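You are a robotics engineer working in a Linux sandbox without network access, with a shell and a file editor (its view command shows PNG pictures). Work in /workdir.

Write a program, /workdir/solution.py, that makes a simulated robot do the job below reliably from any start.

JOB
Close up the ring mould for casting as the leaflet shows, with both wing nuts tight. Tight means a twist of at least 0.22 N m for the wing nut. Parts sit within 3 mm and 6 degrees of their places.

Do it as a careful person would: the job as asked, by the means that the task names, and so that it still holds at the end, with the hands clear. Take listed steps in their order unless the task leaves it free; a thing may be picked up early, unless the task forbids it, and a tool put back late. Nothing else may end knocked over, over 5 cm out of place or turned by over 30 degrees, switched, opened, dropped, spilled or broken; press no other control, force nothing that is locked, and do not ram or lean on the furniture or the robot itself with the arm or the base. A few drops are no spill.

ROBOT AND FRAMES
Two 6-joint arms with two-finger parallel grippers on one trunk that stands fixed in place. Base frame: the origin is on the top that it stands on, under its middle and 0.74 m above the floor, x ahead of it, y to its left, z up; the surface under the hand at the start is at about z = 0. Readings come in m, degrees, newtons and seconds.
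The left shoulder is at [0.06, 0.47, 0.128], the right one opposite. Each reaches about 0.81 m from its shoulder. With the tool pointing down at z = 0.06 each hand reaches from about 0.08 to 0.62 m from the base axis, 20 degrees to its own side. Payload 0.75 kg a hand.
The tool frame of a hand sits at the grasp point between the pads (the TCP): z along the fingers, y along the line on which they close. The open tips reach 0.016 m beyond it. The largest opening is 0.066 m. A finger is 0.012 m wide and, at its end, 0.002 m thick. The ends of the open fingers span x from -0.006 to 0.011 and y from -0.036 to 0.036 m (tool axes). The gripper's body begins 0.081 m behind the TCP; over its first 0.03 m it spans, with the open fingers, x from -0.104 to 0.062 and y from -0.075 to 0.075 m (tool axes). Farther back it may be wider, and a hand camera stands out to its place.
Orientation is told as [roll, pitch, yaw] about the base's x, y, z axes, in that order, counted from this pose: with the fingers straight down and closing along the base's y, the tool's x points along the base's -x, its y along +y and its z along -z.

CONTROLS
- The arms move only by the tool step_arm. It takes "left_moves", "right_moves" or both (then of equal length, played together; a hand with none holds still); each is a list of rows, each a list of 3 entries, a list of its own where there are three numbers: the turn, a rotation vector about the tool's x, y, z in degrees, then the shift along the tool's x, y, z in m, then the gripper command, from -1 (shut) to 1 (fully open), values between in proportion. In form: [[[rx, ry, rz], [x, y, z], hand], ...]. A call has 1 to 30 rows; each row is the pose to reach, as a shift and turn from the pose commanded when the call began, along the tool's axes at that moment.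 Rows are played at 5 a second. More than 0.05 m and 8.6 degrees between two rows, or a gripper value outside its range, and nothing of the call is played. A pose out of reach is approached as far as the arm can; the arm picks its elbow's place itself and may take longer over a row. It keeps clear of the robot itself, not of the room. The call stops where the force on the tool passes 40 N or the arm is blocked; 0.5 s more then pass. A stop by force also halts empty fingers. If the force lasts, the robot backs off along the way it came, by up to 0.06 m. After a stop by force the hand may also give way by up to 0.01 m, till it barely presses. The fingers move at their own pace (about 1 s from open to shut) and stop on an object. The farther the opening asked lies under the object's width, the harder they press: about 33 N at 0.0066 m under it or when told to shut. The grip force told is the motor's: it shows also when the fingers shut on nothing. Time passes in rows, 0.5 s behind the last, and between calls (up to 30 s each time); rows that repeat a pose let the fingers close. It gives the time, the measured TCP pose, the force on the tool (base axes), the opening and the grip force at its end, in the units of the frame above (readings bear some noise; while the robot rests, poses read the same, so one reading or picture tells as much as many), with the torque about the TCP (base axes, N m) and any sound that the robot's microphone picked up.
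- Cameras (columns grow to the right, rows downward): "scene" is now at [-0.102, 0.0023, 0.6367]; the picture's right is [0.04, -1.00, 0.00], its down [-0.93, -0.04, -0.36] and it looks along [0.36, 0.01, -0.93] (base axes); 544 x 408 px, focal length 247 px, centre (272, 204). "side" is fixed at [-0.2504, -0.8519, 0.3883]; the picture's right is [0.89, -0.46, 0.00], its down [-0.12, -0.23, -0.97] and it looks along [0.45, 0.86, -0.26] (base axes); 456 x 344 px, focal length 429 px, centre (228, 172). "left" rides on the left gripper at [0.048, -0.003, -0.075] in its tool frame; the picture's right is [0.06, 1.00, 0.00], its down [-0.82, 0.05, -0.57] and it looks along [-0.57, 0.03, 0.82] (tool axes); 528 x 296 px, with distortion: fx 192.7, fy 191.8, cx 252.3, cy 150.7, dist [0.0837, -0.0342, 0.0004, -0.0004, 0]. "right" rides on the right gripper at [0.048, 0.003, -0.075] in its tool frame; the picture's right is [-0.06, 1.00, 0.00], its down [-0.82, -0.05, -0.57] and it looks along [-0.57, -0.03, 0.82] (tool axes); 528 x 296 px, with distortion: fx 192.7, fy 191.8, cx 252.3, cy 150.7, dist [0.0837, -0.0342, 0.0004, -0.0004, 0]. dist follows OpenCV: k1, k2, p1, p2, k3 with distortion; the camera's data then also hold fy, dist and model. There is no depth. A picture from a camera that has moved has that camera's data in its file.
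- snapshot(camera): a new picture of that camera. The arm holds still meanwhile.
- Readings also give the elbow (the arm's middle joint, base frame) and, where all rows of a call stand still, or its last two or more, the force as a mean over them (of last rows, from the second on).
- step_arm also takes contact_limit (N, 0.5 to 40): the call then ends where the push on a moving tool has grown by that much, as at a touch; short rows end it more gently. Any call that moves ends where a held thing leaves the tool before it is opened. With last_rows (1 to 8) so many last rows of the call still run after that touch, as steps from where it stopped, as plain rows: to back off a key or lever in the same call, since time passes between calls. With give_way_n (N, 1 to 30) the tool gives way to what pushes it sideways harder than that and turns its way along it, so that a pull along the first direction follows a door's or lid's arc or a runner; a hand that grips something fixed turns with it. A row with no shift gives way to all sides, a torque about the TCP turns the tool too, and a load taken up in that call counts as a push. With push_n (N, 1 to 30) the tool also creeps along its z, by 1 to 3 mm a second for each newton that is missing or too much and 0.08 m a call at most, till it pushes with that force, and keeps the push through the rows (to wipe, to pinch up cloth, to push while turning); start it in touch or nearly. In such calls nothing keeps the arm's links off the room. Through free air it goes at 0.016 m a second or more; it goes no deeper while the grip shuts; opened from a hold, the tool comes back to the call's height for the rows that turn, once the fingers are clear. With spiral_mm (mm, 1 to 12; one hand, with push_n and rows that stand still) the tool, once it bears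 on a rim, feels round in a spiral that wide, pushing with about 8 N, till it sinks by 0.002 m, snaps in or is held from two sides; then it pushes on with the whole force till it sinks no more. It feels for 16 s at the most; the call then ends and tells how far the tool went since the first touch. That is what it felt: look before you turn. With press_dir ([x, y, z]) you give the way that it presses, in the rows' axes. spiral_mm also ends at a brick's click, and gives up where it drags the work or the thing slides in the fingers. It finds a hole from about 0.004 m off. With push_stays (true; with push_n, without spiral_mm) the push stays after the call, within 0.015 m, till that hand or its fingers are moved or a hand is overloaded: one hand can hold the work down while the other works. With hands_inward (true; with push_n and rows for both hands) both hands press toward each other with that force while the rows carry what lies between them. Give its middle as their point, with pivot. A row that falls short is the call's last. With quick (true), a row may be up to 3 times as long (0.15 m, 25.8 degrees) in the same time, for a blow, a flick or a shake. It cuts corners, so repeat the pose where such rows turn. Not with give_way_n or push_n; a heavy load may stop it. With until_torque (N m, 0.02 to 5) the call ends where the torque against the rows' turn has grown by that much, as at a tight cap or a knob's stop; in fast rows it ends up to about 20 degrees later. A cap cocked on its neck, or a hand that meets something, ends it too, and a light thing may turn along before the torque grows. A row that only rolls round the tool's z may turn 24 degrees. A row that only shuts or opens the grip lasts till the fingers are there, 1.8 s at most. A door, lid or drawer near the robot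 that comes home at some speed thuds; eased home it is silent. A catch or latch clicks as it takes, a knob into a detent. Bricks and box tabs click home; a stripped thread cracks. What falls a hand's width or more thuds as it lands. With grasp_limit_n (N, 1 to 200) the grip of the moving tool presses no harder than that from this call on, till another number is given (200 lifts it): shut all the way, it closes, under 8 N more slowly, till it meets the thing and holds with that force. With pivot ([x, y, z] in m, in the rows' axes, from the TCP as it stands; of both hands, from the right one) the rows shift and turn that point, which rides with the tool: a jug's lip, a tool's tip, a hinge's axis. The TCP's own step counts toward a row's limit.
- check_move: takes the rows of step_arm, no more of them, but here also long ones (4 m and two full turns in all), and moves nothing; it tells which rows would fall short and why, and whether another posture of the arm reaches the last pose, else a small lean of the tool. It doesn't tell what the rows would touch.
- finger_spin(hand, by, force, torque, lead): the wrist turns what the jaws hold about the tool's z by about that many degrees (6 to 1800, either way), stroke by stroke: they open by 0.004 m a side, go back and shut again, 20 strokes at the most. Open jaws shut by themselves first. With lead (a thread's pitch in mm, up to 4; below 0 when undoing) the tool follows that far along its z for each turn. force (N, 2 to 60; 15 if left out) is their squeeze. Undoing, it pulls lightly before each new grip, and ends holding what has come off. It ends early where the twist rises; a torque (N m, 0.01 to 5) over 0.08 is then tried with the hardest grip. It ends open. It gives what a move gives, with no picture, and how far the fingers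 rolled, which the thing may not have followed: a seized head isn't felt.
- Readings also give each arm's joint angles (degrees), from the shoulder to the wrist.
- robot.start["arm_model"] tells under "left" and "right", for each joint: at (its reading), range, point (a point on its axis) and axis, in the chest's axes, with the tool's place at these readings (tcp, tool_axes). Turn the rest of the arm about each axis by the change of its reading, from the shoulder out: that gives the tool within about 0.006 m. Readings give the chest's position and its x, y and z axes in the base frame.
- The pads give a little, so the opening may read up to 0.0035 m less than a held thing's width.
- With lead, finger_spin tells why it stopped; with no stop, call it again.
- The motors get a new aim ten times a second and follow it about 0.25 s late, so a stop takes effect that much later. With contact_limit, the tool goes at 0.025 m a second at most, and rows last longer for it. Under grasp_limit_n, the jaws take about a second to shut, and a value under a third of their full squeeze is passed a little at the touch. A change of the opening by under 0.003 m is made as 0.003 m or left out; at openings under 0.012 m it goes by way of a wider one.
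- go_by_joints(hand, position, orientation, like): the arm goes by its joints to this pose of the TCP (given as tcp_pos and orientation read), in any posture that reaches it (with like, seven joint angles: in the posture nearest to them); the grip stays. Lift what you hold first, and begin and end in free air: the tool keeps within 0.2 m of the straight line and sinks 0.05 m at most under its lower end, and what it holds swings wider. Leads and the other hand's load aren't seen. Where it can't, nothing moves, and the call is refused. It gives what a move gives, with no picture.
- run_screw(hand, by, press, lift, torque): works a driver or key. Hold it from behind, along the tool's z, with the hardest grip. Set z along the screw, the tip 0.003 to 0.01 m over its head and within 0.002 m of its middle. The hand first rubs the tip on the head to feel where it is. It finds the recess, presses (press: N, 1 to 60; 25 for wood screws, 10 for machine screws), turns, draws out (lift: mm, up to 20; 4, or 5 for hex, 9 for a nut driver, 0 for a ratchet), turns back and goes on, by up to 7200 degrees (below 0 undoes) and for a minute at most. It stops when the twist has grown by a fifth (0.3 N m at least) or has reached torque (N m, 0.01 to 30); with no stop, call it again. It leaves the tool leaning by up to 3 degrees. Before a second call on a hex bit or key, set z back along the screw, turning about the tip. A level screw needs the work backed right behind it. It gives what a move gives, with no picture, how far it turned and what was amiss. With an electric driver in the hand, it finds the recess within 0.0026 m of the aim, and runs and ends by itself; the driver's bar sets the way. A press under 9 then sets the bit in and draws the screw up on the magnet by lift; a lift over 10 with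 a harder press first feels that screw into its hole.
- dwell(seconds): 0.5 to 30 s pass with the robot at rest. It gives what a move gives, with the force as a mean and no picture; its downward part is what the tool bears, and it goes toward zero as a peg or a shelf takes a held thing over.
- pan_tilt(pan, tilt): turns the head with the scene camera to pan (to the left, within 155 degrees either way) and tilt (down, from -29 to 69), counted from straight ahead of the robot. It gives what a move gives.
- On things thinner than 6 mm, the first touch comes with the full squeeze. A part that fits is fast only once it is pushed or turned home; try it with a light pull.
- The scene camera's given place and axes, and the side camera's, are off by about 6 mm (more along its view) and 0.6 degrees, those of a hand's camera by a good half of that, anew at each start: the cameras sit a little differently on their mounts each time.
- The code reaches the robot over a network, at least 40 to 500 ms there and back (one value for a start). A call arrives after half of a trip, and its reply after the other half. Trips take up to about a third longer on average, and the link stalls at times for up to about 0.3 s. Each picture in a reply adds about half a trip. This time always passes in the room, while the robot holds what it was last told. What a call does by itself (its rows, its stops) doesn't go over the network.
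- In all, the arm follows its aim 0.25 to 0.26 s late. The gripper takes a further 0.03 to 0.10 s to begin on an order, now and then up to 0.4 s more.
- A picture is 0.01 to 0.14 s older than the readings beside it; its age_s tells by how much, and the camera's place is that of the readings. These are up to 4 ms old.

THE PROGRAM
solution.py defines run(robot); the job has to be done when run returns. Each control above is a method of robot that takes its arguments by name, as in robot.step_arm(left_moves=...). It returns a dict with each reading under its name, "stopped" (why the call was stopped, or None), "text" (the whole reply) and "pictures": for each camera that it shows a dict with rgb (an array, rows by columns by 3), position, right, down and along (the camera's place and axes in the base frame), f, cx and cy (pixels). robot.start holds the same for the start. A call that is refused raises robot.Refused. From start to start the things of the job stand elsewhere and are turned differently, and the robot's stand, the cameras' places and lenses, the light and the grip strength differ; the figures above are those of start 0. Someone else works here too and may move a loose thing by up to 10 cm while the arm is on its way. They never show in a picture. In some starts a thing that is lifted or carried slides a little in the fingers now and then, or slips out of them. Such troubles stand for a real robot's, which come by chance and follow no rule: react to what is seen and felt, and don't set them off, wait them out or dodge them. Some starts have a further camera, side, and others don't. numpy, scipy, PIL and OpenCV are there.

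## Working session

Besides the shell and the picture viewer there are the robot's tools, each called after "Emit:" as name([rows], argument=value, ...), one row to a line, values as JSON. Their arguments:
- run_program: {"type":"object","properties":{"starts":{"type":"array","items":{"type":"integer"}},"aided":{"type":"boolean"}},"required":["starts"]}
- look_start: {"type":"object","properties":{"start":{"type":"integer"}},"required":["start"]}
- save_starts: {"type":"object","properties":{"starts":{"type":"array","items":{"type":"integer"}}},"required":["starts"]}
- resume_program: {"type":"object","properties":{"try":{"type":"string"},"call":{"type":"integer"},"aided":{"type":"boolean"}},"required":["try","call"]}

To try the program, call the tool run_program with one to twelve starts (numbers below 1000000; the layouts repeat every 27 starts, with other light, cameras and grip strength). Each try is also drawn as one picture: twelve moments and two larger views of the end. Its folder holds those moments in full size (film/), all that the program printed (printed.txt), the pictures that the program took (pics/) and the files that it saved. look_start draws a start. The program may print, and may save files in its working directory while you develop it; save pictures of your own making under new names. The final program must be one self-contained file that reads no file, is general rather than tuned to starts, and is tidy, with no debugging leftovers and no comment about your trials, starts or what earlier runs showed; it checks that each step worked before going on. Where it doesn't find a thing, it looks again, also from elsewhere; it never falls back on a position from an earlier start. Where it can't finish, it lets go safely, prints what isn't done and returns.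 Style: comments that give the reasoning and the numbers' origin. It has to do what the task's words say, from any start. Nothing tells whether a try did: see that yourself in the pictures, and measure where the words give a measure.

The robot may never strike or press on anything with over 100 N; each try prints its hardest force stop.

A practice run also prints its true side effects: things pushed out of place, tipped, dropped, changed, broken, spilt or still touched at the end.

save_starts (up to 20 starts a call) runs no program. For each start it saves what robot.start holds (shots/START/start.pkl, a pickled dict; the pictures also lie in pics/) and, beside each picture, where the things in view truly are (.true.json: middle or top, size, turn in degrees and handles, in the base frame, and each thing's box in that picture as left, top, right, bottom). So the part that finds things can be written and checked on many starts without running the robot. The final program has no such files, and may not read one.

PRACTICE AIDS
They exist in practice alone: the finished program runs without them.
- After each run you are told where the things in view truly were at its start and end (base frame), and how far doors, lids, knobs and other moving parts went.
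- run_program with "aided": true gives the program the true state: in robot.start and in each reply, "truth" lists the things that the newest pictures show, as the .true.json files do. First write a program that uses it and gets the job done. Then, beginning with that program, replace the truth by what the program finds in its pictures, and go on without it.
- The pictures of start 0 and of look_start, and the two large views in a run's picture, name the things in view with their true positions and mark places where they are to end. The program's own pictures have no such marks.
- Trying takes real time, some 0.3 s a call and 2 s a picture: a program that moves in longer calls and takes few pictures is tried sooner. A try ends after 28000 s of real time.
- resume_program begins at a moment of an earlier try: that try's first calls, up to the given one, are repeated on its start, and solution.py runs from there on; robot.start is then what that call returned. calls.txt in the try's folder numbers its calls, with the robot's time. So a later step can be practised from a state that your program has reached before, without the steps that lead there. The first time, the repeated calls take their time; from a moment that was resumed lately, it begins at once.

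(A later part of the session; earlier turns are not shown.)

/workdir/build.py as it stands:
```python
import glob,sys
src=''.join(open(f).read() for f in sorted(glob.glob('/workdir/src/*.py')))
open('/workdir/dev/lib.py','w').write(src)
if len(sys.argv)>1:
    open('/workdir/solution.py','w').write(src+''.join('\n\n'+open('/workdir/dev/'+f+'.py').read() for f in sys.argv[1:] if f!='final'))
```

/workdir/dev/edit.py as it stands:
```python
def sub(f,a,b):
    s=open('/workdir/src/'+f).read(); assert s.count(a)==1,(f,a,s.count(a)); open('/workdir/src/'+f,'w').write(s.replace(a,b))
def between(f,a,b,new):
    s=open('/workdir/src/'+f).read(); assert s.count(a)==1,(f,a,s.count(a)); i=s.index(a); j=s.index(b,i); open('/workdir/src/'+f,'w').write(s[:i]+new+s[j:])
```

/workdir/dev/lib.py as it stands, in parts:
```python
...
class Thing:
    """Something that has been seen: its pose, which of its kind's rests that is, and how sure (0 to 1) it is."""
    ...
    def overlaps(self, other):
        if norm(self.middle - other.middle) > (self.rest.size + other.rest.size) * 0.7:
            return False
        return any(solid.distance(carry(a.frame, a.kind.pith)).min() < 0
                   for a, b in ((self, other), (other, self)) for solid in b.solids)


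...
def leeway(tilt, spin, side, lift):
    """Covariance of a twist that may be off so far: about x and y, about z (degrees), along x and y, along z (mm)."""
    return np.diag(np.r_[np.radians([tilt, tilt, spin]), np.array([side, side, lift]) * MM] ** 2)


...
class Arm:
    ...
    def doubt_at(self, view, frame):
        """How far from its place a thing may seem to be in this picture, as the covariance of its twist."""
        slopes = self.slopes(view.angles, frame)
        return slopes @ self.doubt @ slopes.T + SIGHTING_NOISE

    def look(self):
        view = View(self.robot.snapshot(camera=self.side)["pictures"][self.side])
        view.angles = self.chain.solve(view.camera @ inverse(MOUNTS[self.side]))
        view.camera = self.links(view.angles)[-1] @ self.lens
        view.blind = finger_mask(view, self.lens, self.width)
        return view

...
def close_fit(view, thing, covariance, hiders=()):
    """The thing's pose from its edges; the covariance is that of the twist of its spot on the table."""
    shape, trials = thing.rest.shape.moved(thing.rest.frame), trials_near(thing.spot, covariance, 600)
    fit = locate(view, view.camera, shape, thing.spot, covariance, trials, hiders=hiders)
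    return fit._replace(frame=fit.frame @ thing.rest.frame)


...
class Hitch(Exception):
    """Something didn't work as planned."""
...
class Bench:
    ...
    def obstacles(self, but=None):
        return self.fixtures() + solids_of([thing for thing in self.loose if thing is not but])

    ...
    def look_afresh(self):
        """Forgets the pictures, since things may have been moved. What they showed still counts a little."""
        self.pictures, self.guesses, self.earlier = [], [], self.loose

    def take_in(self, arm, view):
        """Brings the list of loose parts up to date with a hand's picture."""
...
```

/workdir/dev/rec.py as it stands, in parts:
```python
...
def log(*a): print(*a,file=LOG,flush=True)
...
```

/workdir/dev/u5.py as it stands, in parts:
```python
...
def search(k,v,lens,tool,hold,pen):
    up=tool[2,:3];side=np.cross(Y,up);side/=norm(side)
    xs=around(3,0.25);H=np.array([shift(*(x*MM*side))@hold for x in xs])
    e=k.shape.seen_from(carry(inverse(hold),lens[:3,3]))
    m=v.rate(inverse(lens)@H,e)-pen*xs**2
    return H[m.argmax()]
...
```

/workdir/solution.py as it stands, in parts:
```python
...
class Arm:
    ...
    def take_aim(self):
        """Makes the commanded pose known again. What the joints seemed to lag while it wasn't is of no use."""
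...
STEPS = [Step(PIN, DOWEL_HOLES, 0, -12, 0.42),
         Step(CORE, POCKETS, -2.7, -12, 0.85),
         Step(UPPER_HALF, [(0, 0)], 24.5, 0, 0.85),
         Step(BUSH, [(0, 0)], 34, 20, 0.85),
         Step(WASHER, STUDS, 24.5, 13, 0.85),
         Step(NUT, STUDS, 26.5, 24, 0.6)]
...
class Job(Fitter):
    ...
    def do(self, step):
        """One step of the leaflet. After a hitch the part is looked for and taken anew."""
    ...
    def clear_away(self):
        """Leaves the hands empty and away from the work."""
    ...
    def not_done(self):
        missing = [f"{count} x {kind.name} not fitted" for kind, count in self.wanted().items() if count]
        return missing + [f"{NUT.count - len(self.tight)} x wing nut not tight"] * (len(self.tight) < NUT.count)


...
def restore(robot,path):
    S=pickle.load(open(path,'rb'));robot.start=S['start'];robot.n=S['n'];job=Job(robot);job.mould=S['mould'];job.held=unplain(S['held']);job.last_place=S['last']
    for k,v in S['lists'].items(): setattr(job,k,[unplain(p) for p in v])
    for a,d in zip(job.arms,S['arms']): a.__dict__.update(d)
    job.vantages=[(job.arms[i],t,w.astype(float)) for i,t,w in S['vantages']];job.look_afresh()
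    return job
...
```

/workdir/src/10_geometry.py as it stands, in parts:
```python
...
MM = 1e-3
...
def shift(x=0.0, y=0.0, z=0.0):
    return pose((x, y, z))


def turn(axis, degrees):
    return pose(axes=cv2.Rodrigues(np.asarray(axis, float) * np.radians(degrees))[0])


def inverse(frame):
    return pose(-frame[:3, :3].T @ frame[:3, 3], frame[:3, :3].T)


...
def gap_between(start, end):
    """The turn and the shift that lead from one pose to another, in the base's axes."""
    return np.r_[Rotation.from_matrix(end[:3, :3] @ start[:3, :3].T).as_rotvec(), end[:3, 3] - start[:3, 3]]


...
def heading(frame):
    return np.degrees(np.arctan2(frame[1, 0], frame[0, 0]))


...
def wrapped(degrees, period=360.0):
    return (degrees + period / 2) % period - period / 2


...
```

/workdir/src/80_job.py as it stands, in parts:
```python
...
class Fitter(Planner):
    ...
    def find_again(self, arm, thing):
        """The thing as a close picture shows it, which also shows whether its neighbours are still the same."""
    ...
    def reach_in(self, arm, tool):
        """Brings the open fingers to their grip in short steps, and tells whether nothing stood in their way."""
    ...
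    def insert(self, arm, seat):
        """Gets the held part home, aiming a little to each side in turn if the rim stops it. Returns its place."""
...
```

```bash
cd /workdir; cat > dev/u19.py <<'E'
import glob,re,collections
d=collections.defaultdict(list)
for f in sorted(glob.glob('/workdir/runs/03[5-9]_*/log.txt')):
    k=None
    for l in open(f):
        m=re.search(r'PLAN (.*?) (left|right).* (\w+)\(',l)
        if m: k=m.group(3)
        m=re.search(r'again .* sh ([\d.]+) mk',l)
        if m: d[k].append(float(m.group(1)))
for k,v in d.items(): print(k,len(v),sorted(v)[:14],sorted(v)[len(v)//2])
E
python3 dev/u19.py; grep -n -E "PLAN|HITCH|again|STRAYS|set down" runs/039_start1046/log.txt | tail -40 | cut -c1-220
```

```text
pin 47 [0.56, 0.56, 0.56, 0.56, 0.59, 0.59, 0.66, 0.66, 0.66, 0.69, 0.69, 0.72, 0.72, 0.72] 0.81
core 98 [0.6, 0.6, 0.64, 0.67, 0.67, 0.67, 0.69, 0.71, 0.71, 0.71, 0.72, 0.73, 0.73, 0.75] 0.85
coreL 6 [0.75, 0.77, 0.81, 0.81, 0.98, 0.98] 0.81
half 31 [0.89, 0.9, 0.92, 0.93, 0.93, 0.94, 0.94, 0.94, 0.95, 0.95, 0.95, 0.95, 0.96, 0.96] 0.96
bush 20 [0.65, 0.89, 0.9, 0.91, 0.92, 0.92, 0.93, 0.93, 0.93, 0.94, 0.94, 0.96, 0.96, 0.96] 0.94
wash 51 [0.79, 0.8, 0.8, 0.81, 0.81, 0.81, 0.82, 0.83, 0.83, 0.83, 0.83, 0.83, 0.83, 0.83] 0.85
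nut 55 [0.79, 0.81, 0.83, 0.83, 0.86, 0.87, 0.88, 0.88, 0.88, 0.88, 0.88, 0.88, 0.88, 0.88] 0.91
nutL 2 [0.6, 0.64] 0.64
bushL 3 [0.7, 0.82, 0.84] 0.82
pinL 2 [0.53, 0.56] 0.56
22:PLAN dowel pin left -5.5 lean 0 cost 0.0 open 24 pin(17,145)0.91 -> [231.43  81.02  11.99] 0.3s call 34
24:  again [ 0.1   0.04  0.03  0.25  0.69 -0.43] sh 0.59 mk 0.17 from plan [ 0.1   0.04  0.03  0.83  0.74 -0.43] T[-0.5 -1.8  0.4] tilt 0 yaw 13.0
36:PLAN dowel pin left -5.7 lean 0 cost 0.0 open 24 pin(157,163)0.97 -> [158.52 -77.49  11.99] 0.5s call 63
38:  again [ 0.02 -0.06  0.    0.4   0.23 -0.14] sh 0.81 mk 0.33 from plan [ 0.02 -0.06  0.    0.38  1.09 -0.14] T[-0.6  0.2  0.1] tilt 0 yaw 60.0
50:PLAN slot core left -5.5 lean 0 cost 0.0 open 30 core(314,155)0.96 -> [166.74  36.57  11.99] 0.2s call 91
52:  again [-0.04  0.02 -0.08  0.08 -0.15 -0.53] sh 0.82 mk 0.44 from plan [-0.04  0.02  0.35 -0.19 -0.25 -0.53] T[-0.1  0.1  1. ] tilt 0 yaw 99.0
64:PLAN slot core left -5.5 lean 0 cost 0.0 open 30 core(116,178)0.83 -> [222.73  36.96  11.99] 0.2s call 117
66:  again [-0.02  0.03  0.79 -0.26 -0.07 -0.18] sh 0.86 mk 0.44 from plan [-0.02  0.03 -1.22 -0.49  0.42 -0.18] T[ 0.4 -0.1  0.7] tilt 0 yaw 39.0
78:PLAN slot core right -5.5 lean 0 cost 0.0 open 30 core(317,-1)0.89 -> [223.22 -33.04  11.99] 0.3s call 142
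80:  again [ 0.02 -0.12  0.56 -0.29  0.12  0.23] sh 0.67 mk 0.36 from plan [ 0.02 -0.12 -0.68 -0.61  1.56  0.23] T[ 0.1 -0.1  0.3] tilt 0 yaw -143.0
92:PLAN slot core left -10.5 lean 0 cost 0.0 open 24 core(121,72)1.04 -> [167.22 -33.43  11.99] 1.2s call 168
94:  again [ 0.   -0.09  1.74  0.46  0.23 -0.3 ] sh 0.86 mk 0.40 from plan [ 0.   -0.09  0.6   0.29  0.19 -0.3 ] T[-0.3  0.   0.8] tilt 0 yaw -56.0
106:PLAN upper half right -5.8 lean 0 cost 1.0 open 50 half(239,-356)1.08 -> [194.98   1.76  23.99] 0.1s call 194
108:  again [ 0.13 -0.   -0.15  1.08 -2.12 -0.26] sh 0.96 mk 0.38 from plan [ 0.13 -0.    0.12  0.61 -1.69 -0.26] T[1.  0.3 0.2] tilt 0 yaw 102.0
120:PLAN pouring bush left -20.5 lean 90 cost 7.0 open 54 bushL(82,289)0.72 -> [320.  40.  16.] STOPOVER 51.0s call 229
122:  again [-0.1  -0.14  1.26 -0.56 -1.42 -2.22] sh 0.70 mk 0.24 from plan [-0.1  -0.15 -1.54 -1.21 -0.92 -2.16] T[0.6 0.3 2.2] tilt 90 yaw 67.0
129:  set down
131:PLAN pouring bush left -8.7 lean 40 cost 2.7 open 46 bushL(320,60)1.00 -> [194.98   1.76  43.99] 1.0s call 252
133:HITCH in find_again : the pouring bush isn't where it was t 449.3 call 254
152:STRAYS ['bushL(401,50)0.55T[-75.4  14.2   1. ] tilt 57 yaw -23.0', 'bushL(191,-100)0.50T[135.7 162.7   1. ] tilt 57 yaw -23.0'] 16s
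153:HITCH in choose : no pouring bush was found t 600.1 call 310
172:STRAYS ['bushL(401,50)0.52T[-75.4  14.2   1. ] tilt 57 yaw -23.0'] 44s
173:HITCH in choose : no pouring bush was found t 779.0 call 360
192:STRAYS ['bushL(401,50)0.50T[-75.4  14.2   1. ] tilt 57 yaw -23.0', 'bushL(197,101)0.54T[128.3 -38.2   1. ] tilt 57 yaw -23.0'] 60s
193:PLAN pouring bush left -13.8 lean 40 cost 2.7 open 46 bushL(197,101)0.54 -> [194.98   1.76  43.99] 68.1s call 419
195:HITCH in find_again : the pouring bush isn't where it was t 1034.9 call 424
199:PLAN pouring bush left -5.1 lean 0 cost 0.0 open 46 bush(326,75)0.71 -> [194.98   1.76  43.99] 0.1s call 427
201:HITCH in find_again : the pouring bush isn't where it was t 1051.6 call 430
205:PLAN pouring bush left -5.1 lean 0 cost 0.0 open 46 bush(325,67)0.72 -> [194.98   1.76  43.99] 0.2s call 433
207:HITCH in find_again : the pouring bush isn't where it was t 1072.1 call 436
211:PLAN pouring bush left -5.1 lean 0 cost 0.0 open 46 bush(324,65)0.74 -> [194.98   1.76  43.99] 0.1s call 439
213:HITCH in find_again : the pouring bush isn't where it was t 1092.7 call 442
217:PLAN pouring bush left -5.1 lean 0 cost 0.0 open 46 bush(324,64)0.73 -> [194.98   1.76  43.99] 0.2s call 445
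219:HITCH in find_again : the pouring bush isn't where it was t 1113.5 call 448
223:PLAN pouring bush left -5.1 lean 0 cost 0.0 open 46 bush(324,64)0.71 -> [194.98   1.76  43.99] 0.1s call 451
225:HITCH in find_again : the pouring bush isn't where it was t 1134.1 call 454
```

```bash
cd /workdir/dev; cat > /tmp/e1.py <<'E'
import sys; sys.path.insert(0,'/workdir/dev')
from edit import *
between('80_job.py','    def find_again(self, arm, thing):','    def reach_in(','''    def find_again(self, arm, thing):
        """The thing as a close picture shows it, which also shows whether its neighbours are still the same."""
        def fit_to(guess):
            spin = 4 if len(guess.rest.yaws) > 1 else 0.01
            doubt = leeway(0.05, spin, 3, 0.3) if guess.lies_level else leeway(1.5, 2, 3, 2)
            return close_fit(view, guess, doubt + arm.doubt_at(view, guess.spot), self.obstacles())

        view = arm.look()
        self.look_afresh()
        self.take_in(arm, view)
        again = next(filter(thing.is_much_like, self.loose), None) if thing.lies_level else None
        self.loose = [other for other in self.loose if other is not again and not other.overlaps(thing)]
        fit = fit_to(again or thing)
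        if fit.share < 0.55:  # a kind's rests may be much alike in colour, but not in their edges
            rivals = [(fit_to(guess), guess.rest) for guess in self.guesses
                      if guess.kind is thing.kind and guess.overlaps(thing)]
            rival, rest = max([(fit, thing.rest), *rivals], key=lambda pair: pair[0].share)
            if rival.share > max(0.6, fit.share + 0.2):
                spot = rival.frame @ inverse(rest.frame)
                self.loose.append(Thing(thing.kind, shift(*spot[:2, 3]) @ turn(Z, heading(spot)) @ rest.frame, rest))
                raise Hitch(f"the {thing.kind.name} lies otherwise than it seemed")
        # Where the colours don't bear it out, the edges have to be beyond doubt.
        if fit.share < (0.4 if again else 0.65):
            self.refuted.append(thing)
            raise Hitch(f"the {thing.kind.name} isn't where it was")
        # Of the poses that look the same, the one that the plan was made for.
        frame = min(fit.frame @ thing.kind.likes, key=lambda frame: norm(gap_between(thing.frame, frame)[:3]))
        self.loose.append(Thing(thing.kind, frame, thing.rest, (again or thing).mark))
        return self.loose[-1]

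''')
E
python3 /tmp/e1.py; cd ..; grep -n "def heading" -A6 src/10_geometry.py; grep -n "wrapped\|TIP\b\|PAD_X" src/*.py dev/hooks.py dev/rec.py dev/tools.py; cat dev/rec.py | head -80; cat runs/039_start1046/calls.txt | sed -n 250,256p | cut -c1-160
```

```text
70:def heading(frame):
71-    return np.degrees(np.arctan2(frame[1, 0], frame[0, 0]))
72-
73-
74-def angle_between(a, b):
75-    return np.degrees(np.arctan2(norm(np.cross(a, b)), np.dot(a, b)))
76-
src/10_geometry.py:78:def wrapped(degrees, period=360.0):
src/45_hand.py:15:TIP = 16 * MM  # how far the finger tips reach beyond the TCP
src/45_hand.py:16:PAD_X = 2 * MM  # the middle of the tips' width
import pickle,time,traceback,os
np.set_printoptions(precision=2,suppress=True,linewidth=170)
KINDS={'dowel pin':PIN,'slot core':CORE,'upper mould half':UPPER_HALF,'pouring bush':BUSH,'thick washer':WASHER,'wing nut':NUT}
class Rec:
    """dev: records calls and replies"""
    def __init__(s,robot): s.r=robot;s.start=robot.start;s.Refused=robot.Refused;s.L=[];s.truth=robot.start.get('truth');s.n=0;s.t=0
    def __getattr__(s,n):
        def f(**k):
            try: r=getattr(s.r,n)(**k)
            except s.Refused as e: s.L.append((n,k,str(e)));log('REFUSED',n,e);raise
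            s.n+=1;s.t=r.get('t',s.t);s.L.append((n,k,{a:b for a,b in r.items() if a!='pictures'}));s.truth=r.get('truth',s.truth)
            if r.get('stopped'): log('STOPPED',n,r['stopped'])
            for key in r:
                if 'sound' in key or 'heard' in key: log('SOUND',key,r[key])
            return r
        return f
    def save(s): pickle.dump((dict(s.start),s.L),open('log.pkl','wb'))
LOG=open('log.txt','w');ROBOT=None
def log(*a): print(*a,file=LOG,flush=True)
def dm(t): return np.r_[np.degrees(t[:3]),t[3:]*1e3]
def err(arm,goal): return dm(gap_between(goal,arm.tool))
import gzip
KEEP=open('keep.pkl','wb')
def keep(tag,*a): pickle.dump((tag,)+tuple(slim(x) for x in a),KEEP);KEEP.flush()
def slim(x):
    if isinstance(x,View): return x.__dict__|{'_evidence':{},'rgb':x.rgb.astype(np.uint8),'blind':np.packbits(x.blind>0.5)}
    return x
def W(job):
    m=job.mould[:3,3];return pose([min((0.146,0.196),key=lambda x:abs(x-m[0])),min((-.05,0,.05),key=lambda x:abs(x-m[1])),MOULD_TOP])@inverse(job.mould)
def tr(job,kind,frame):
    """truth of the nearest such thing: offset of its middle from my estimate (mm), tilt"""
    c=carry(W(job)@frame,Z*kind.height/2)
    T=[t for t in ROBOT.truth or [] if KINDS.get(t['name']) is kind]
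    if not T: return 'T-'
    t=min(T,key=lambda t:norm(np.array(t['centre'])-c))
    return 'T%s tilt %s yaw %s'%(np.round((np.array(t['centre'])-c)*1e3,1),t['tilt'],t['yaw'])
def plain(t): return None if t is None else (t.kind.name,t.frame,t.kind.rests.index(t.rest),t.mark)
def unplain(p):
    if p is None: return None
    k={k.name:k for k in PARTS+OTHERS}[p[0]];return Thing(k,p[1],k.rests[p[2]],p[3])
def state(job):
    return dict(n=ROBOT.n,start=dict(job.robot.start),mould=job.mould,held=plain(job.held),last=job.last_place,
        lists={k:[plain(t) for t in getattr(job,k)] for k in('others','loose','fitted')},
        arms=[{k:(v.copy() if isinstance(v,np.ndarray) else list(v) if isinstance(v,list) else v) for k,v in a.__dict__.items() if k not in('robot','chain','reply')}|{'reply':{k:v for k,v in a.reply.items() if k!='pictures'}} for a in job.arms],
        vantages=[(job.arms.index(a),t,w.astype(np.float16)) for a,t,w in job.vantages])
def checkpoint(job,tag=''):
    log('CHECKPOINT',ROBOT.n,'t',ROBOT.t,tag);os.makedirs('cp',exist_ok=True);pickle.dump(state(job),open('cp/%d.pkl'%ROBOT.n,'wb'))
def restore(robot,path):
    S=pickle.load(open(path,'rb'));robot.start=S['start'];robot.n=S['n'];job=Job(robot);job.mould=S['mould'];job.held=unplain(S['held']);job.last_place=S['last']
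    for k,v in S['lists'].items(): setattr(job,k,[unplain(p) for p in v])
    for a,d in zip(job.arms,S['arms']): a.__dict__.update(d)
    job.vantages=[(job.arms[i],t,w.astype(float)) for i,t,w in S['vantages']];job.look_afresh()
    return job
def hook(cls,name,before=None,after=None):
    f=getattr(cls,name)
    def g(*a,**k):
        b=before(*a,**k) if before else None
        try: r=f(*a,**k)
        except Hitch as e:
            if not getattr(e,'told',0): log('HITCH in',name,':',e,'t',ROBOT.t,'call',ROBOT.n);e.told=1
            raise
        if after: after(r,b,*a,**k)
        return r
    setattr(cls,name,g)
real_run=run
def run(robot):
    global ROBOT
    r=ROBOT=Rec(robot);t0=time.time()
    try: main(r)
    except Exception: log(traceback.format_exc());print(traceback.format_exc()[-400:])
    finally:
        import resource;log('END t',r.t,'calls',r.n,'real',round(time.time()-t0),'cpu',round(time.process_time()),'MB',resource.getrusage(resource.RUSAGE_SELF).ru_maxrss//1024)
        r.save()
250 440.6 s step_arm
251 442.1 s step_arm
252 444.4 s step_arm
253 449.3 s step_arm
254 449.5 s snapshot
255 453.2 s step_arm
256 455.9 s step_arm
```

```bash
cd /workdir; sed -n 72,84p src/10_geometry.py; cat src/45_hand.py; grep -n "wrapped\|TIP\b\|PAD_X" dev/*.py | grep -v "^dev/lib" | cut -c1-100 | head
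```

```text
def angle_between(a, b):
    return np.degrees(np.arctan2(norm(np.cross(a, b)), np.dot(a, b)))


def wrapped(degrees, period=360.0):
    return (degrees + period / 2) % period - period / 2


def lattice(*axes):
    return np.stack(np.meshgrid(*axes, indexing="ij"), -1).reshape(-1, len(axes))



# ---------------------------------------------------------------- the hand and its camera

WIDEST = 66 * MM
# From the tool to its camera, as the data sheet gives it: place, the picture's right, and its view.
MOUNTS = {"left": from_twist([-0.49015, -0.46196, 1.45945, 0.048, -0.00288, -0.0751]),
          "right": from_twist([-0.46916, -0.49799, 1.57445, 0.048, 0.00288, -0.0751])}
MOUNT_LEEWAY = leeway(0.25, 0.25, 2, 5)  # the cameras sit so far off, most of it along the view

# Corners of the finger at +y in the tool's frame (mm, y counted from half the opening), triangulated
# from the hand's pictures: its inner face from root to tip, then its back from tip to root.
FINGER = np.array([[-26.3, 6.8, -53.3], [-1.7, 0.1, 16.0], [5.8, 0.1, 16.0], [8.0, 1.1, 17.3], [20.2, 27.2, -43.4]])
KNUCKLE = np.array([[8.4, 6.5, -41.9], [19.4, 8.05, -53.7]])
TIP = 16 * MM  # how far the finger tips reach beyond the TCP
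PAD_X = 2 * MM  # the middle of the tips' width


def both_fingers(points, opening):
    return [(points * MM + Y * opening / 2) * [1, side, 1] for side in (1, -1)]


def finger_edges(opening):
    edges = []
    for (root, near, far, tip, back), knuckle in zip(both_fingers(FINGER, opening), both_fingers(KNUCKLE, opening)):
        edges += [line(far, near, 4, 0.25), line(near, root, 30, 0.04), line(tip, tip + 0.9 * (back - tip), 24, 0.04),
                  line(*knuckle, 8, 0.1)]
    return np.vstack(edges)


def finger_mask(view, mount, opening):
    """The pixels of a hand's picture that its own fingers cover."""
    mask = np.zeros((view.height, view.width), np.uint8)
    for corners, side in zip(both_fingers(FINGER, opening), (1, -1)):
        outline = view.project(carry(inverse(mount), corners))
        far = outline[-1] + (600 * side, -40)  # the finger's carriage fills the picture's lower corner
        cv2.fillPoly(mask, [np.round([*outline, far, (far[0], 900), (outline[0, 0], 900)]).astype(np.int32)], 1)
    return cv2.dilate(mask, np.ones((5, 5))).astype(np.float32)


def fit_mount(view, side):
    """Where the camera truly sits, from its picture of the wide open fingers: pose, covariance and the fit's share."""
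    edges, mount = finger_edges(WIDEST), MOUNTS[side]
    # The tool is fitted in the frame of the camera, so that the camera's leeway has to be carried over.
    across = adjoint(mount)
    covariance = across @ MOUNT_LEEWAY @ across.T
    trials = trials_near(inverse(mount), 2.5 * covariance, 3000)
    fit = locate(view, np.eye(4), Shape([], [edges]), inverse(mount), covariance, trials)
    back = adjoint(fit.frame)
    return inverse(fit.frame), back @ np.linalg.inv(fit.information / 4 + np.linalg.inv(covariance)) @ back.T, fit.share
dev/t53.py:16:        o=sorted((round(wrapped(r[2]-r[1])),round(norm(r[6][:2,3]-c)*1e3),round(x)) fo
```

```bash
cd /workdir; cat > /tmp/e2.py <<'E'
import sys; sys.path.insert(0,'/workdir/dev')
from edit import *
sub('10_geometry.py','''def wrapped(degrees, period=360.0):
    return (degrees + period / 2) % period - period / 2


''','')
sub('45_hand.py','''TIP = 16 * MM  # how far the finger tips reach beyond the TCP
PAD_X = 2 * MM  # the middle of the tips' width
''','')
E
python3 /tmp/e2.py
cat > dev/n9.py <<'E'
def main(robot):
    job=restore(robot,'/workdir/runs/039_start1046/cp/252.pkl')
    for a in job.arms: a.take_aim()
    for step in STEPS[3:4]: job.do(step)
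    job.clear_away();print(job.not_done())
E
python3 build.py rec hooks n9; python3 -c "import ast;ast.parse(open('solution.py').read())"; ls runs/039_start1046/cp
```

```text
117.pkl
142.pkl
168.pkl
194.pkl
229.pkl
252.pkl
310.pkl
34.pkl
360.pkl
419.pkl
427.pkl
433.pkl
439.pkl
445.pkl
451.pkl
63.pkl
91.pkl
```

Emit:
resume_program(try="039_start1046", call=252, aided=true)

```text
start 1046: the program ran to its end; ended at 510 s after 38 calls; force stops 0; side effects: none; picture: runs/040_start1046/film.png
truly, at the start (base frame, m): dowel pin middle [0.159, 0.163, 0.016], turned 60.0 degrees; dowel pin middle [0.019, 0.143, 0.016], turned 13.0 degrees; slot core middle [0.122, 0.071, 0.015], turned -56.0 degrees; slot core middle [0.317, -0.002, 0.015], turned -143.0 degrees; slot core middle [0.118, 0.177, 0.015], turned 39.0 degrees; slot core middle [0.316, 0.152, 0.015], turned 99.0 degrees; upper mould half middle [0.239, -0.359, 0.017], turned 102.0 degrees; pouring bush middle [0.085, 0.288, 0.016], turned 67.0 degrees; thick washer middle [0.136, -0.125, 0.003], turned 142.0 degrees; thick washer middle [0.105, -0.229, 0.003], turned -112.0 degrees; wing nut middle [0.095, -0.005, 0.011], turned -17.0 degrees; wing nut middle [0.079, -0.15, 0.011], turned 110.0 degrees; aluminium ingot middle [0.496, 0.42, 0.016], turned -2.0 degrees; aluminium ingot middle [0.501, 0.345, 0.016], turned 3.0 degrees; dowel holder middle [0.174, 0.301, 0.008], turned -114.0 degrees; mould leaflet middle [0.489, -0.047, 0.133], turned -90.0 degrees
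truly, at the end (base frame, m): dowel pin middle [0.159, -0.079, 0.028], turned -124.0 degrees; dowel pin middle [0.233, 0.079, 0.028], turned -16.0 degrees; slot core middle [0.168, -0.035, 0.027], turned -90.0 degrees; slot core middle [0.224, -0.035, 0.027], turned -90.0 degrees; slot core middle [0.224, 0.035, 0.027], turned 90.0 degrees; slot core middle [0.168, 0.035, 0.027], turned 90.0 degrees; upper mould half middle [0.196, 0.0, 0.041], turned -90.0 degrees; pouring bush middle [0.196, 0.0, 0.064], turned -124.0 degrees; thick washer middle [0.136, -0.125, 0.003], turned 142.0 degrees; thick washer middle [0.105, -0.229, 0.003], turned -112.0 degrees; wing nut middle [0.095, -0.005, 0.011], turned -17.0 degrees; wing nut middle [0.079, -0.15, 0.011], turned 110.0 degrees; raw rectangle ring middle [0.26, -0.675, 0.025], turned -90.0 degrees; raw d-ring middle [0.303, -0.675, 0.027], turned -90.0 degrees; raw slider middle [0.217, -0.675, 0.026], turned -90.0 degrees; dowel holder middle [0.174, 0.301, 0.008], turned -114.0 degrees
['2 x wing nut not fitted', '2 x washer not fitted', '2 x wing nut not tight']
```

```bash
cd /workdir; cat runs/040_start1046/log.txt | cut -c1-200
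```

```text
CHECKPOINT 254 t 446.5 
PLAN pouring bush left -8.7 lean 40 cost 2.7 open 46 bushL(320,60)1.00 -> [194.98   1.76  43.99] 0.8s call 254
  take_in left [0.32 0.11 0.05] 5/5 0.4s []
HITCH in find_again : the pouring bush isn't where it was t 451.2 call 256
  take_in left [0.36 0.18 0.17] 5/5 0.4s []
surveyed ['nut(94,-4)1.02', 'wash(135,-123)0.91', 'nut(78,-149)0.91', 'wash(104,-227)0.89', 'bushL(326,69)0.73']
CHECKPOINT 258 t 456.5 
PLAN pouring bush left -6.8 lean 15 cost 1.0 open 46 bushL(326,69)0.73 -> [194.98   1.76  43.99] 0.5s call 258
  take_in left [0.33 0.11 0.07] 5/5 0.5s []
  again [ 0.    0.05  5.79  1.98 -4.61 -0.29] sh 0.92 mk 0.33 from plan [ 0.01  0.05  8.12  4.35 -4.04 -0.3 ] T[-2.9 -0.6 -0. ] tilt 57 yaw -23.0
  reached [ 0.18  0.04 -0.03  0.19  0.56 -0.53] [-3.4  3.4  1.7]
  noted [-0.19  1.24  0.  ] T[-0.2  0.1 -0. ] tilt 57 yaw -12.0
  picked 0.0309 32.9 hold [ 0.2   0.06 -0.32  1.49 -0.05 -1.24]
  sight left [-0.01  0.15  0.02  0.63  0.34 -0.37] sh 0.95 mk 0.43
  hold [0. 0. 0. 0. 0. 0.] 0.0309 T[ 0.4  0.3 -0.9] tilt 0 yaw -124.0
  tilt [0. 0. 0. 0. 0. 0.] T[ 0.4  0.3 -0.9] tilt 0 yaw -124.0
  lined 3 [0.41 0.67 2.46]
  lowered [-0.25 -0.5   0.8 ] [-0.6  1.8  6.4]
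  sight left [-0.    0.14 -0.   -0.01  0.22 -0.67] sh 0.94 mk 0.41
  seat [-0.08 -0.08  0.   -0.13  0.13 -0.22] sh 1.00 mk 0.56 T[0. 0. 0.] tilt 0 yaw -124.0 t 501.3
END t 510.0 calls 290 real 157 cpu 6 MB 189
```

```bash
cd /workdir; python3 build.py rec hooks m1; python3 -c "
for s in (1073,1057,1074,1060,1064,1070): print(s,s%27)"; awk 'length>120' src/*.py | wc -l
```

```text
1073 20
1057 4
1074 21
1060 7
1064 11
1070 17
0
```

Emit:
run_program(starts=[1073,1057,1074,1060,1064,1070], aided=true)

```text
start 1073: the program ran to its end; ended at 1167 s after 601 calls; force stops 1, the hardest at 40 N; side effects: none; picture: runs/041_start1073/film.png
truly, at the start (base frame, m): slot core middle [0.122, 0.071, 0.015], turned -56.0 degrees; slot core middle [0.317, -0.002, 0.015], turned -143.0 degrees; slot core middle [0.118, 0.177, 0.015], turned 39.0 degrees; slot core middle [0.316, 0.152, 0.015], turned 99.0 degrees; upper mould half middle [0.239, -0.359, 0.017], turned 102.0 degrees; pouring bush middle [0.085, 0.288, 0.016], turned 67.0 degrees; thick washer middle [0.136, -0.125, 0.003], turned 142.0 degrees; thick washer middle [0.105, -0.229, 0.003], turned -112.0 degrees; wing nut middle [0.095, -0.005, 0.011], turned -17.0 degrees; wing nut middle [0.079, -0.15, 0.011], turned 110.0 degrees; aluminium ingot middle [0.496, 0.42, 0.016], turned -2.0 degrees; aluminium ingot middle [0.501, 0.345, 0.016], turned 3.0 degrees; mould leaflet middle [0.489, -0.047, 0.133], turned -90.0 degrees; dowel holder middle [0.174, 0.301, 0.008], turned -114.0 degrees
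truly, at the end (base frame, m): dowel pin middle [0.159, -0.079, 0.028], turned -120.0 degrees; dowel pin middle [0.233, 0.079, 0.028], turned 165.0 degrees; slot core middle [0.168, 0.035, 0.027], turned -90.0 degrees; slot core middle [0.168, -0.035, 0.027], turned -90.0 degrees; slot core middle [0.224, 0.035, 0.027], turned 90.0 degrees; slot core middle [0.224, -0.035, 0.027], turned 90.0 degrees; upper mould half middle [0.196, 0.0, 0.041], turned 90.0 degrees; pouring bush middle [0.196, 0.0, 0.064], turned 27.0 degrees; thick washer middle [0.196, 0.079, 0.038], turned 8.0 degrees; thick washer middle [0.196, -0.08, 0.038], turned -111.0 degrees; wing nut middle [0.196, 0.079, 0.051], turned -175.0 degrees; wing nut middle [0.196, -0.079, 0.052], turned -27.0 degrees; raw rectangle ring middle [0.26, -0.675, 0.025], turned -90.0 degrees; raw d-ring middle [0.303, -0.675, 0.027], turned -90.0 degrees; raw slider middle [0.217, -0.675, 0.026], turned -90.0 degrees; dowel holder middle [0.174, 0.301, 0.008], turned -114.0 degrees
The mould is closed and both wing nuts are tight.

start 1057: the program ran to its end; ended at 996 s after 622 calls; force stops 0; side effects: none; picture: runs/041_start1057/film.png
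truly, at the start (base frame, m): dowel pin middle [0.232, 0.015, 0.016], turned 140.0 degrees; dowel pin middle [0.302, 0.312, 0.016], turned 30.0 degrees; slot core middle [-0.037, 0.126, 0.015], turned -153.0 degrees; slot core middle [0.133, 0.136, 0.015], turned 39.0 degrees; slot core middle [0.036, 0.309, 0.015], turned 158.0 degrees; slot core middle [0.215, 0.106, 0.015], turned -14.0 degrees; upper mould half middle [0.244, -0.332, 0.017], turned -69.0 degrees; pouring bush middle [0.246, 0.135, 0.016], turned 12.0 degrees; thick washer middle [0.23, 0.051, 0.003], turned -95.0 degrees; thick washer middle [0.049, -0.062, 0.003], turned 104.0 degrees; wing nut middle [-0.001, -0.148, 0.011], turned -176.0 degrees; wing nut middle [0.003, -0.318, 0.011], turned -2.0 degrees; mould leaflet middle [0.45, 0.018, 0.133], turned -89.0 degrees; dowel holder middle [0.224, 0.259, 0.008], turned -84.0 degrees; aluminium ingot middle [0.451, 0.295, 0.016], turned 3.0 degrees; aluminium ingot middle [0.446, 0.37, 0.016], turned -2.0 degrees
truly, at the end (base frame, m): dowel pin middle [0.183, 0.029, 0.028], turned -166.0 degrees; slot core middle [0.118, -0.085, 0.027], turned -90.0 degrees; slot core middle [0.174, -0.015, 0.027], turned 90.0 degrees; slot core middle [0.118, -0.015, 0.027], turned -90.0 degrees; slot core middle [0.174, -0.085, 0.027], turned 90.0 degrees; upper mould half middle [0.146, -0.051, 0.041], turned -90.0 degrees; pouring bush middle [0.146, -0.051, 0.064], turned -103.0 degrees; thick washer middle [0.147, 0.029, 0.038], turned 56.0 degrees; wing nut middle [0.146, -0.129, 0.052], turned 156.0 degrees; wing nut middle [0.146, 0.029, 0.052], turned 160.0 degrees; aluminium ingot middle [0.446, 0.37, 0.016], turned -2.0 degrees; dowel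 holder middle [0.224, 0.259, 0.008], turned -84.0 degrees; raw d-ring middle [0.253, -0.725, 0.027], turned -90.0 degrees; raw rectangle ring middle [0.21, -0.725, 0.025], turned -90.0 degrees; aluminium ingot middle [0.451, 0.295, 0.016], turned 3.0 degrees; raw slider middle [0.167, -0.725, 0.026], turned -90.0 degrees
The mould is closed and both wing nuts are tight.

start 1074: the program ran to its end; ended at 957 s after 576 calls; force stops 1, the hardest at 40 N; side effects: none; picture: runs/041_start1074/film.png
truly, at the start (base frame, m): dowel pin middle [0.275, 0.249, 0.016], turned 166.0 degrees; dowel pin middle [0.314, 0.198, 0.016], turned 166.0 degrees; slot core middle [0.366, 0.312, 0.015], turned 140.0 degrees; slot core middle [0.167, 0.286, 0.015], turned -62.0 degrees; slot core middle [0.087, 0.17, 0.015], turned 112.0 degrees; slot core middle [0.01, 0.308, 0.015], turned -22.0 degrees; upper mould half middle [0.211, -0.298, 0.017], turned 3.0 degrees; pouring bush middle [0.25, 0.213, 0.016], turned 167.0 degrees; thick washer middle [0.315, 0.111, 0.003], turned 23.0 degrees; thick washer middle [0.027, 0.11, 0.003], turned -68.0 degrees; wing nut middle [0.243, -0.091, 0.011], turned -72.0 degrees; wing nut middle [0.349, -0.174, 0.011], turned 15.0 degrees; raw d-ring middle [0.303, -0.625, 0.027], turned -90.0 degrees; raw rectangle ring middle [0.26, -0.625, 0.025], turned -90.0 degrees; raw slider middle [0.217, -0.625, 0.026], turned -90.0 degrees; casting holder middle [0.196, -0.625, 0.008], turned -90.0 degrees
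truly, at the end (base frame, m): dowel pin middle [0.159, -0.029, 0.028], turned -164.0 degrees; dowel pin middle [0.233, 0.129, 0.028], turned 166.0 degrees; slot core middle [0.224, 0.085, 0.027], turned 90.0 degrees; slot core middle [0.224, 0.015, 0.027], turned -90.0 degrees; slot core middle [0.168, 0.085, 0.027], turned 90.0 degrees; slot core middle [0.168, 0.015, 0.027], turned 91.0 degrees; upper mould half middle [0.196, 0.05, 0.041], turned -90.0 degrees; pouring bush middle [0.196, 0.049, 0.064], turned -102.0 degrees; thick washer middle [0.196, 0.129, 0.038], turned -157.0 degrees; thick washer middle [0.196, -0.03, 0.038], turned 67.0 degrees; wing nut middle [0.196, 0.129, 0.051], turned 8.0 degrees; wing nut middle [0.196, -0.029, 0.052], turned 150.0 degrees; raw rectangle ring middle [0.26, -0.625, 0.025], turned -90.0 degrees; raw d-ring middle [0.303, -0.625, 0.027], turned -90.0 degrees; raw slider middle [0.217, -0.625, 0.026], turned -90.0 degrees; dowel holder middle [0.233, 0.335, 0.008], turned -84.0 degrees
The mould is closed and both wing nuts are tight.

start 1060: the program ran to its end; ended at 311 s after 101 calls; force stops 0; side effects: none; picture: runs/041_start1060/film.png
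truly, at the start (base frame, m): dowel pin middle [0.069, -0.026, 0.005], turned -89.0 degrees; dowel pin middle [0.137, 0.228, 0.016], turned 0.0 degrees; slot core middle [0.246, 0.021, 0.015], turned 167.0 degrees; slot core middle [0.244, -0.036, 0.015], turned -153.0 degrees; slot core middle [0.137, 0.324, 0.015], turned 109.0 degrees; slot core middle [0.068, 0.244, 0.015], turned 30.0 degrees; upper mould half middle [0.223, -0.269, 0.017], turned 109.0 degrees; pouring bush middle [0.266, 0.174, 0.021], turned -103.0 degrees; thick washer middle [0.115, 0.099, 0.003], turned -121.0 degrees; thick washer middle [0.306, 0.042, 0.003], turned 172.0 degrees; wing nut middle [-0.016, -0.168, 0.011], turned -74.0 degrees; wing nut middle [0.013, -0.24, 0.011], turned 108.0 degrees; mould leaflet middle [0.465, -0.085, 0.133], turned -94.0 degrees; dowel holder middle [0.218, 0.217, 0.008], turned -79.0 degrees; aluminium ingot middle [0.451, 0.295, 0.016], turned 3.0 degrees; aluminium ingot middle [0.446, 0.37, 0.016], turned -2.0 degrees
truly, at the end (base frame, m): dowel pin middle [0.069, -0.026, 0.005], turned -89.0 degrees; dowel pin middle [0.183, 0.029, 0.028], turned -30.0 degrees; slot core middle [0.246, 0.021, 0.015], turned 167.0 degrees; slot core middle [0.244, -0.036, 0.015], turned -153.0 degrees; slot core middle [0.137, 0.324, 0.015], turned 109.0 degrees; slot core middle [0.068, 0.244, 0.015], turned 30.0 degrees; upper mould half middle [0.223, -0.269, 0.017], turned 109.0 degrees; pouring bush middle [0.266, 0.174, 0.021], turned -103.0 degrees; thick washer middle [0.115, 0.099, 0.003], turned -121.0 degrees; thick washer middle [0.306, 0.042, 0.003], turned 172.0 degrees; wing nut middle [-0.016, -0.168, 0.011], turned -74.0 degrees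; wing nut middle [0.013, -0.24, 0.011], turned 108.0 degrees; aluminium ingot middle [0.446, 0.37, 0.016], turned -2.0 degrees; raw d-ring middle [0.253, -0.725, 0.027], turned -90.0 degrees; raw rectangle ring middle [0.21, -0.725, 0.025], turned -90.0 degrees; aluminium ingot middle [0.451, 0.295, 0.016], turned 3.0 degrees
Stopped: no hand can take a dowel pin to its seat.
Not done: 1 x upper half not fitted, 4 x slot core not fitted, 1 x pouring bush not fitted, 2 x wing nut not fitted, 2 x washer not fitted, 1 x dowel pin not fitted, 2 x wing nut not tight.

start 1064: the program ran to its end; ended at 1234 s after 612 calls; force stops 0; side effects: none; picture: runs/041_start1064/film.png
truly, at the start (base frame, m): dowel pin middle [0.315, 0.133, 0.016], turned 122.0 degrees; dowel pin middle [0.059, 0.207, 0.016], turned -98.0 degrees; slot core middle [0.125, 0.305, 0.015], turned 26.0 degrees; slot core middle [0.321, 0.03, 0.015], turned 32.0 degrees; slot core middle [-0.01, 0.249, 0.015], turned -149.0 degrees; slot core middle [0.079, -0.078, 0.015], turned 146.0 degrees; upper mould half middle [0.283, -0.296, 0.017], turned 164.0 degrees; pouring bush middle [0.331, -0.044, 0.02], turned -30.0 degrees; thick washer middle [0.078, 0.037, 0.003], turned 122.0 degrees; thick washer middle [0.299, -0.101, 0.003], turned 79.0 degrees; wing nut middle [0.066, -0.185, 0.011], turned 0.0 degrees; wing nut middle [0.099, -0.251, 0.011], turned 165.0 degrees; mould leaflet middle [0.494, 0.094, 0.133], turned -83.0 degrees; dowel holder middle [0.256, 0.32, 0.008], turned -90.0 degrees; aluminium ingot middle [0.501, 0.395, 0.016], turned 3.0 degrees; aluminium ingot middle [0.496, 0.47, 0.016], turned -2.0 degrees
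truly, at the end (base frame, m): dowel pin middle [0.233, 0.129, 0.028], turned 107.0 degrees; dowel pin middle [0.159, -0.029, 0.028], turned -67.0 degrees; slot core middle [0.224, 0.085, 0.027], turned -90.0 degrees; slot core middle [0.168, 0.085, 0.027], turned -90.0 degrees; slot core middle [0.224, 0.015, 0.027], turned -90.0 degrees; slot core middle [0.168, 0.015, 0.027], turned -90.0 degrees; upper mould half middle [0.196, 0.05, 0.041], turned 90.0 degrees; pouring bush middle [0.196, 0.05, 0.064], turned -180.0 degrees; thick washer middle [0.195, 0.129, 0.038], turned 77.0 degrees; thick washer middle [0.197, -0.029, 0.038], turned -71.0 degrees; wing nut middle [0.196, -0.029, 0.051], turned -32.0 degrees; wing nut middle [0.196, 0.129, 0.052], turned -167.0 degrees; raw rectangle ring middle [0.26, -0.625, 0.025], turned -90.0 degrees; raw slider middle [0.217, -0.625, 0.026], turned -90.0 degrees; raw d-ring middle [0.303, -0.625, 0.027], turned -90.0 degrees; dowel holder middle [0.256, 0.32, 0.008], turned -90.0 degrees
The mould is closed and both wing nuts are tight.

start 1070: the program ran to its end; ended at 1090 s after 632 calls; force stops 0; side effects: none; picture: runs/041_start1070/film.png
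truly, at the start (base frame, m): dowel pin middle [0.234, 0.175, 0.016], turned 67.0 degrees; dowel pin middle [-0.015, 0.148, 0.016], turned -9.0 degrees; slot core middle [0.3, 0.079, 0.015], turned -113.0 degrees; slot core middle [0.291, -0.013, 0.015], turned 67.0 degrees; slot core middle [-0.019, 0.236, 0.015], turned -72.0 degrees; slot core middle [-0.069, 0.08, 0.015], turned 81.0 degrees; upper mould half middle [0.198, -0.175, 0.017], turned 47.0 degrees; pouring bush middle [0.299, 0.162, 0.02], turned -163.0 degrees; thick washer middle [0.063, 0.216, 0.003], turned -58.0 degrees; thick washer middle [0.112, 0.271, 0.003], turned -93.0 degrees; wing nut middle [0.062, 0.101, 0.011], turned 15.0 degrees; wing nut middle [0.003, -0.316, 0.011], turned 138.0 degrees; mould leaflet middle [0.438, 0.018, 0.133], turned -92.0 degrees; aluminium ingot middle [0.451, 0.395, 0.016], turned 3.0 degrees; dowel holder middle [0.206, 0.32, 0.008], turned -90.0 degrees; aluminium ingot middle [0.446, 0.47, 0.016], turned -2.0 degrees
truly, at the end (base frame, m): dowel pin middle [0.109, -0.029, 0.028], turned -169.0 degrees; dowel pin middle [0.183, 0.129, 0.028], turned 20.0 degrees; slot core middle [0.118, 0.085, 0.027], turned -90.0 degrees; slot core middle [0.174, 0.015, 0.027], turned 90.0 degrees; slot core middle [0.174, 0.085, 0.027], turned 90.0 degrees; slot core middle [0.118, 0.015, 0.027], turned -90.0 degrees; upper mould half middle [0.145, 0.05, 0.041], turned 90.0 degrees; pouring bush middle [0.146, 0.05, 0.064], turned -118.0 degrees; thick washer middle [0.145, 0.129, 0.038], turned -28.0 degrees; thick washer middle [0.146, -0.03, 0.038], turned 44.0 degrees; wing nut middle [0.146, 0.129, 0.052], turned -177.0 degrees; wing nut middle [0.146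, -0.029, 0.052], turned -25.0 degrees; raw d-ring middle [0.253, -0.625, 0.027], turned -90.0 degrees; raw rectangle ring middle [0.21, -0.625, 0.025], turned -90.0 degrees; raw slider middle [0.167, -0.625, 0.026], turned -90.0 degrees; dowel holder middle [0.206, 0.32, 0.008], turned -90.0 degrees
The mould is closed and both wing nuts are tight.
```

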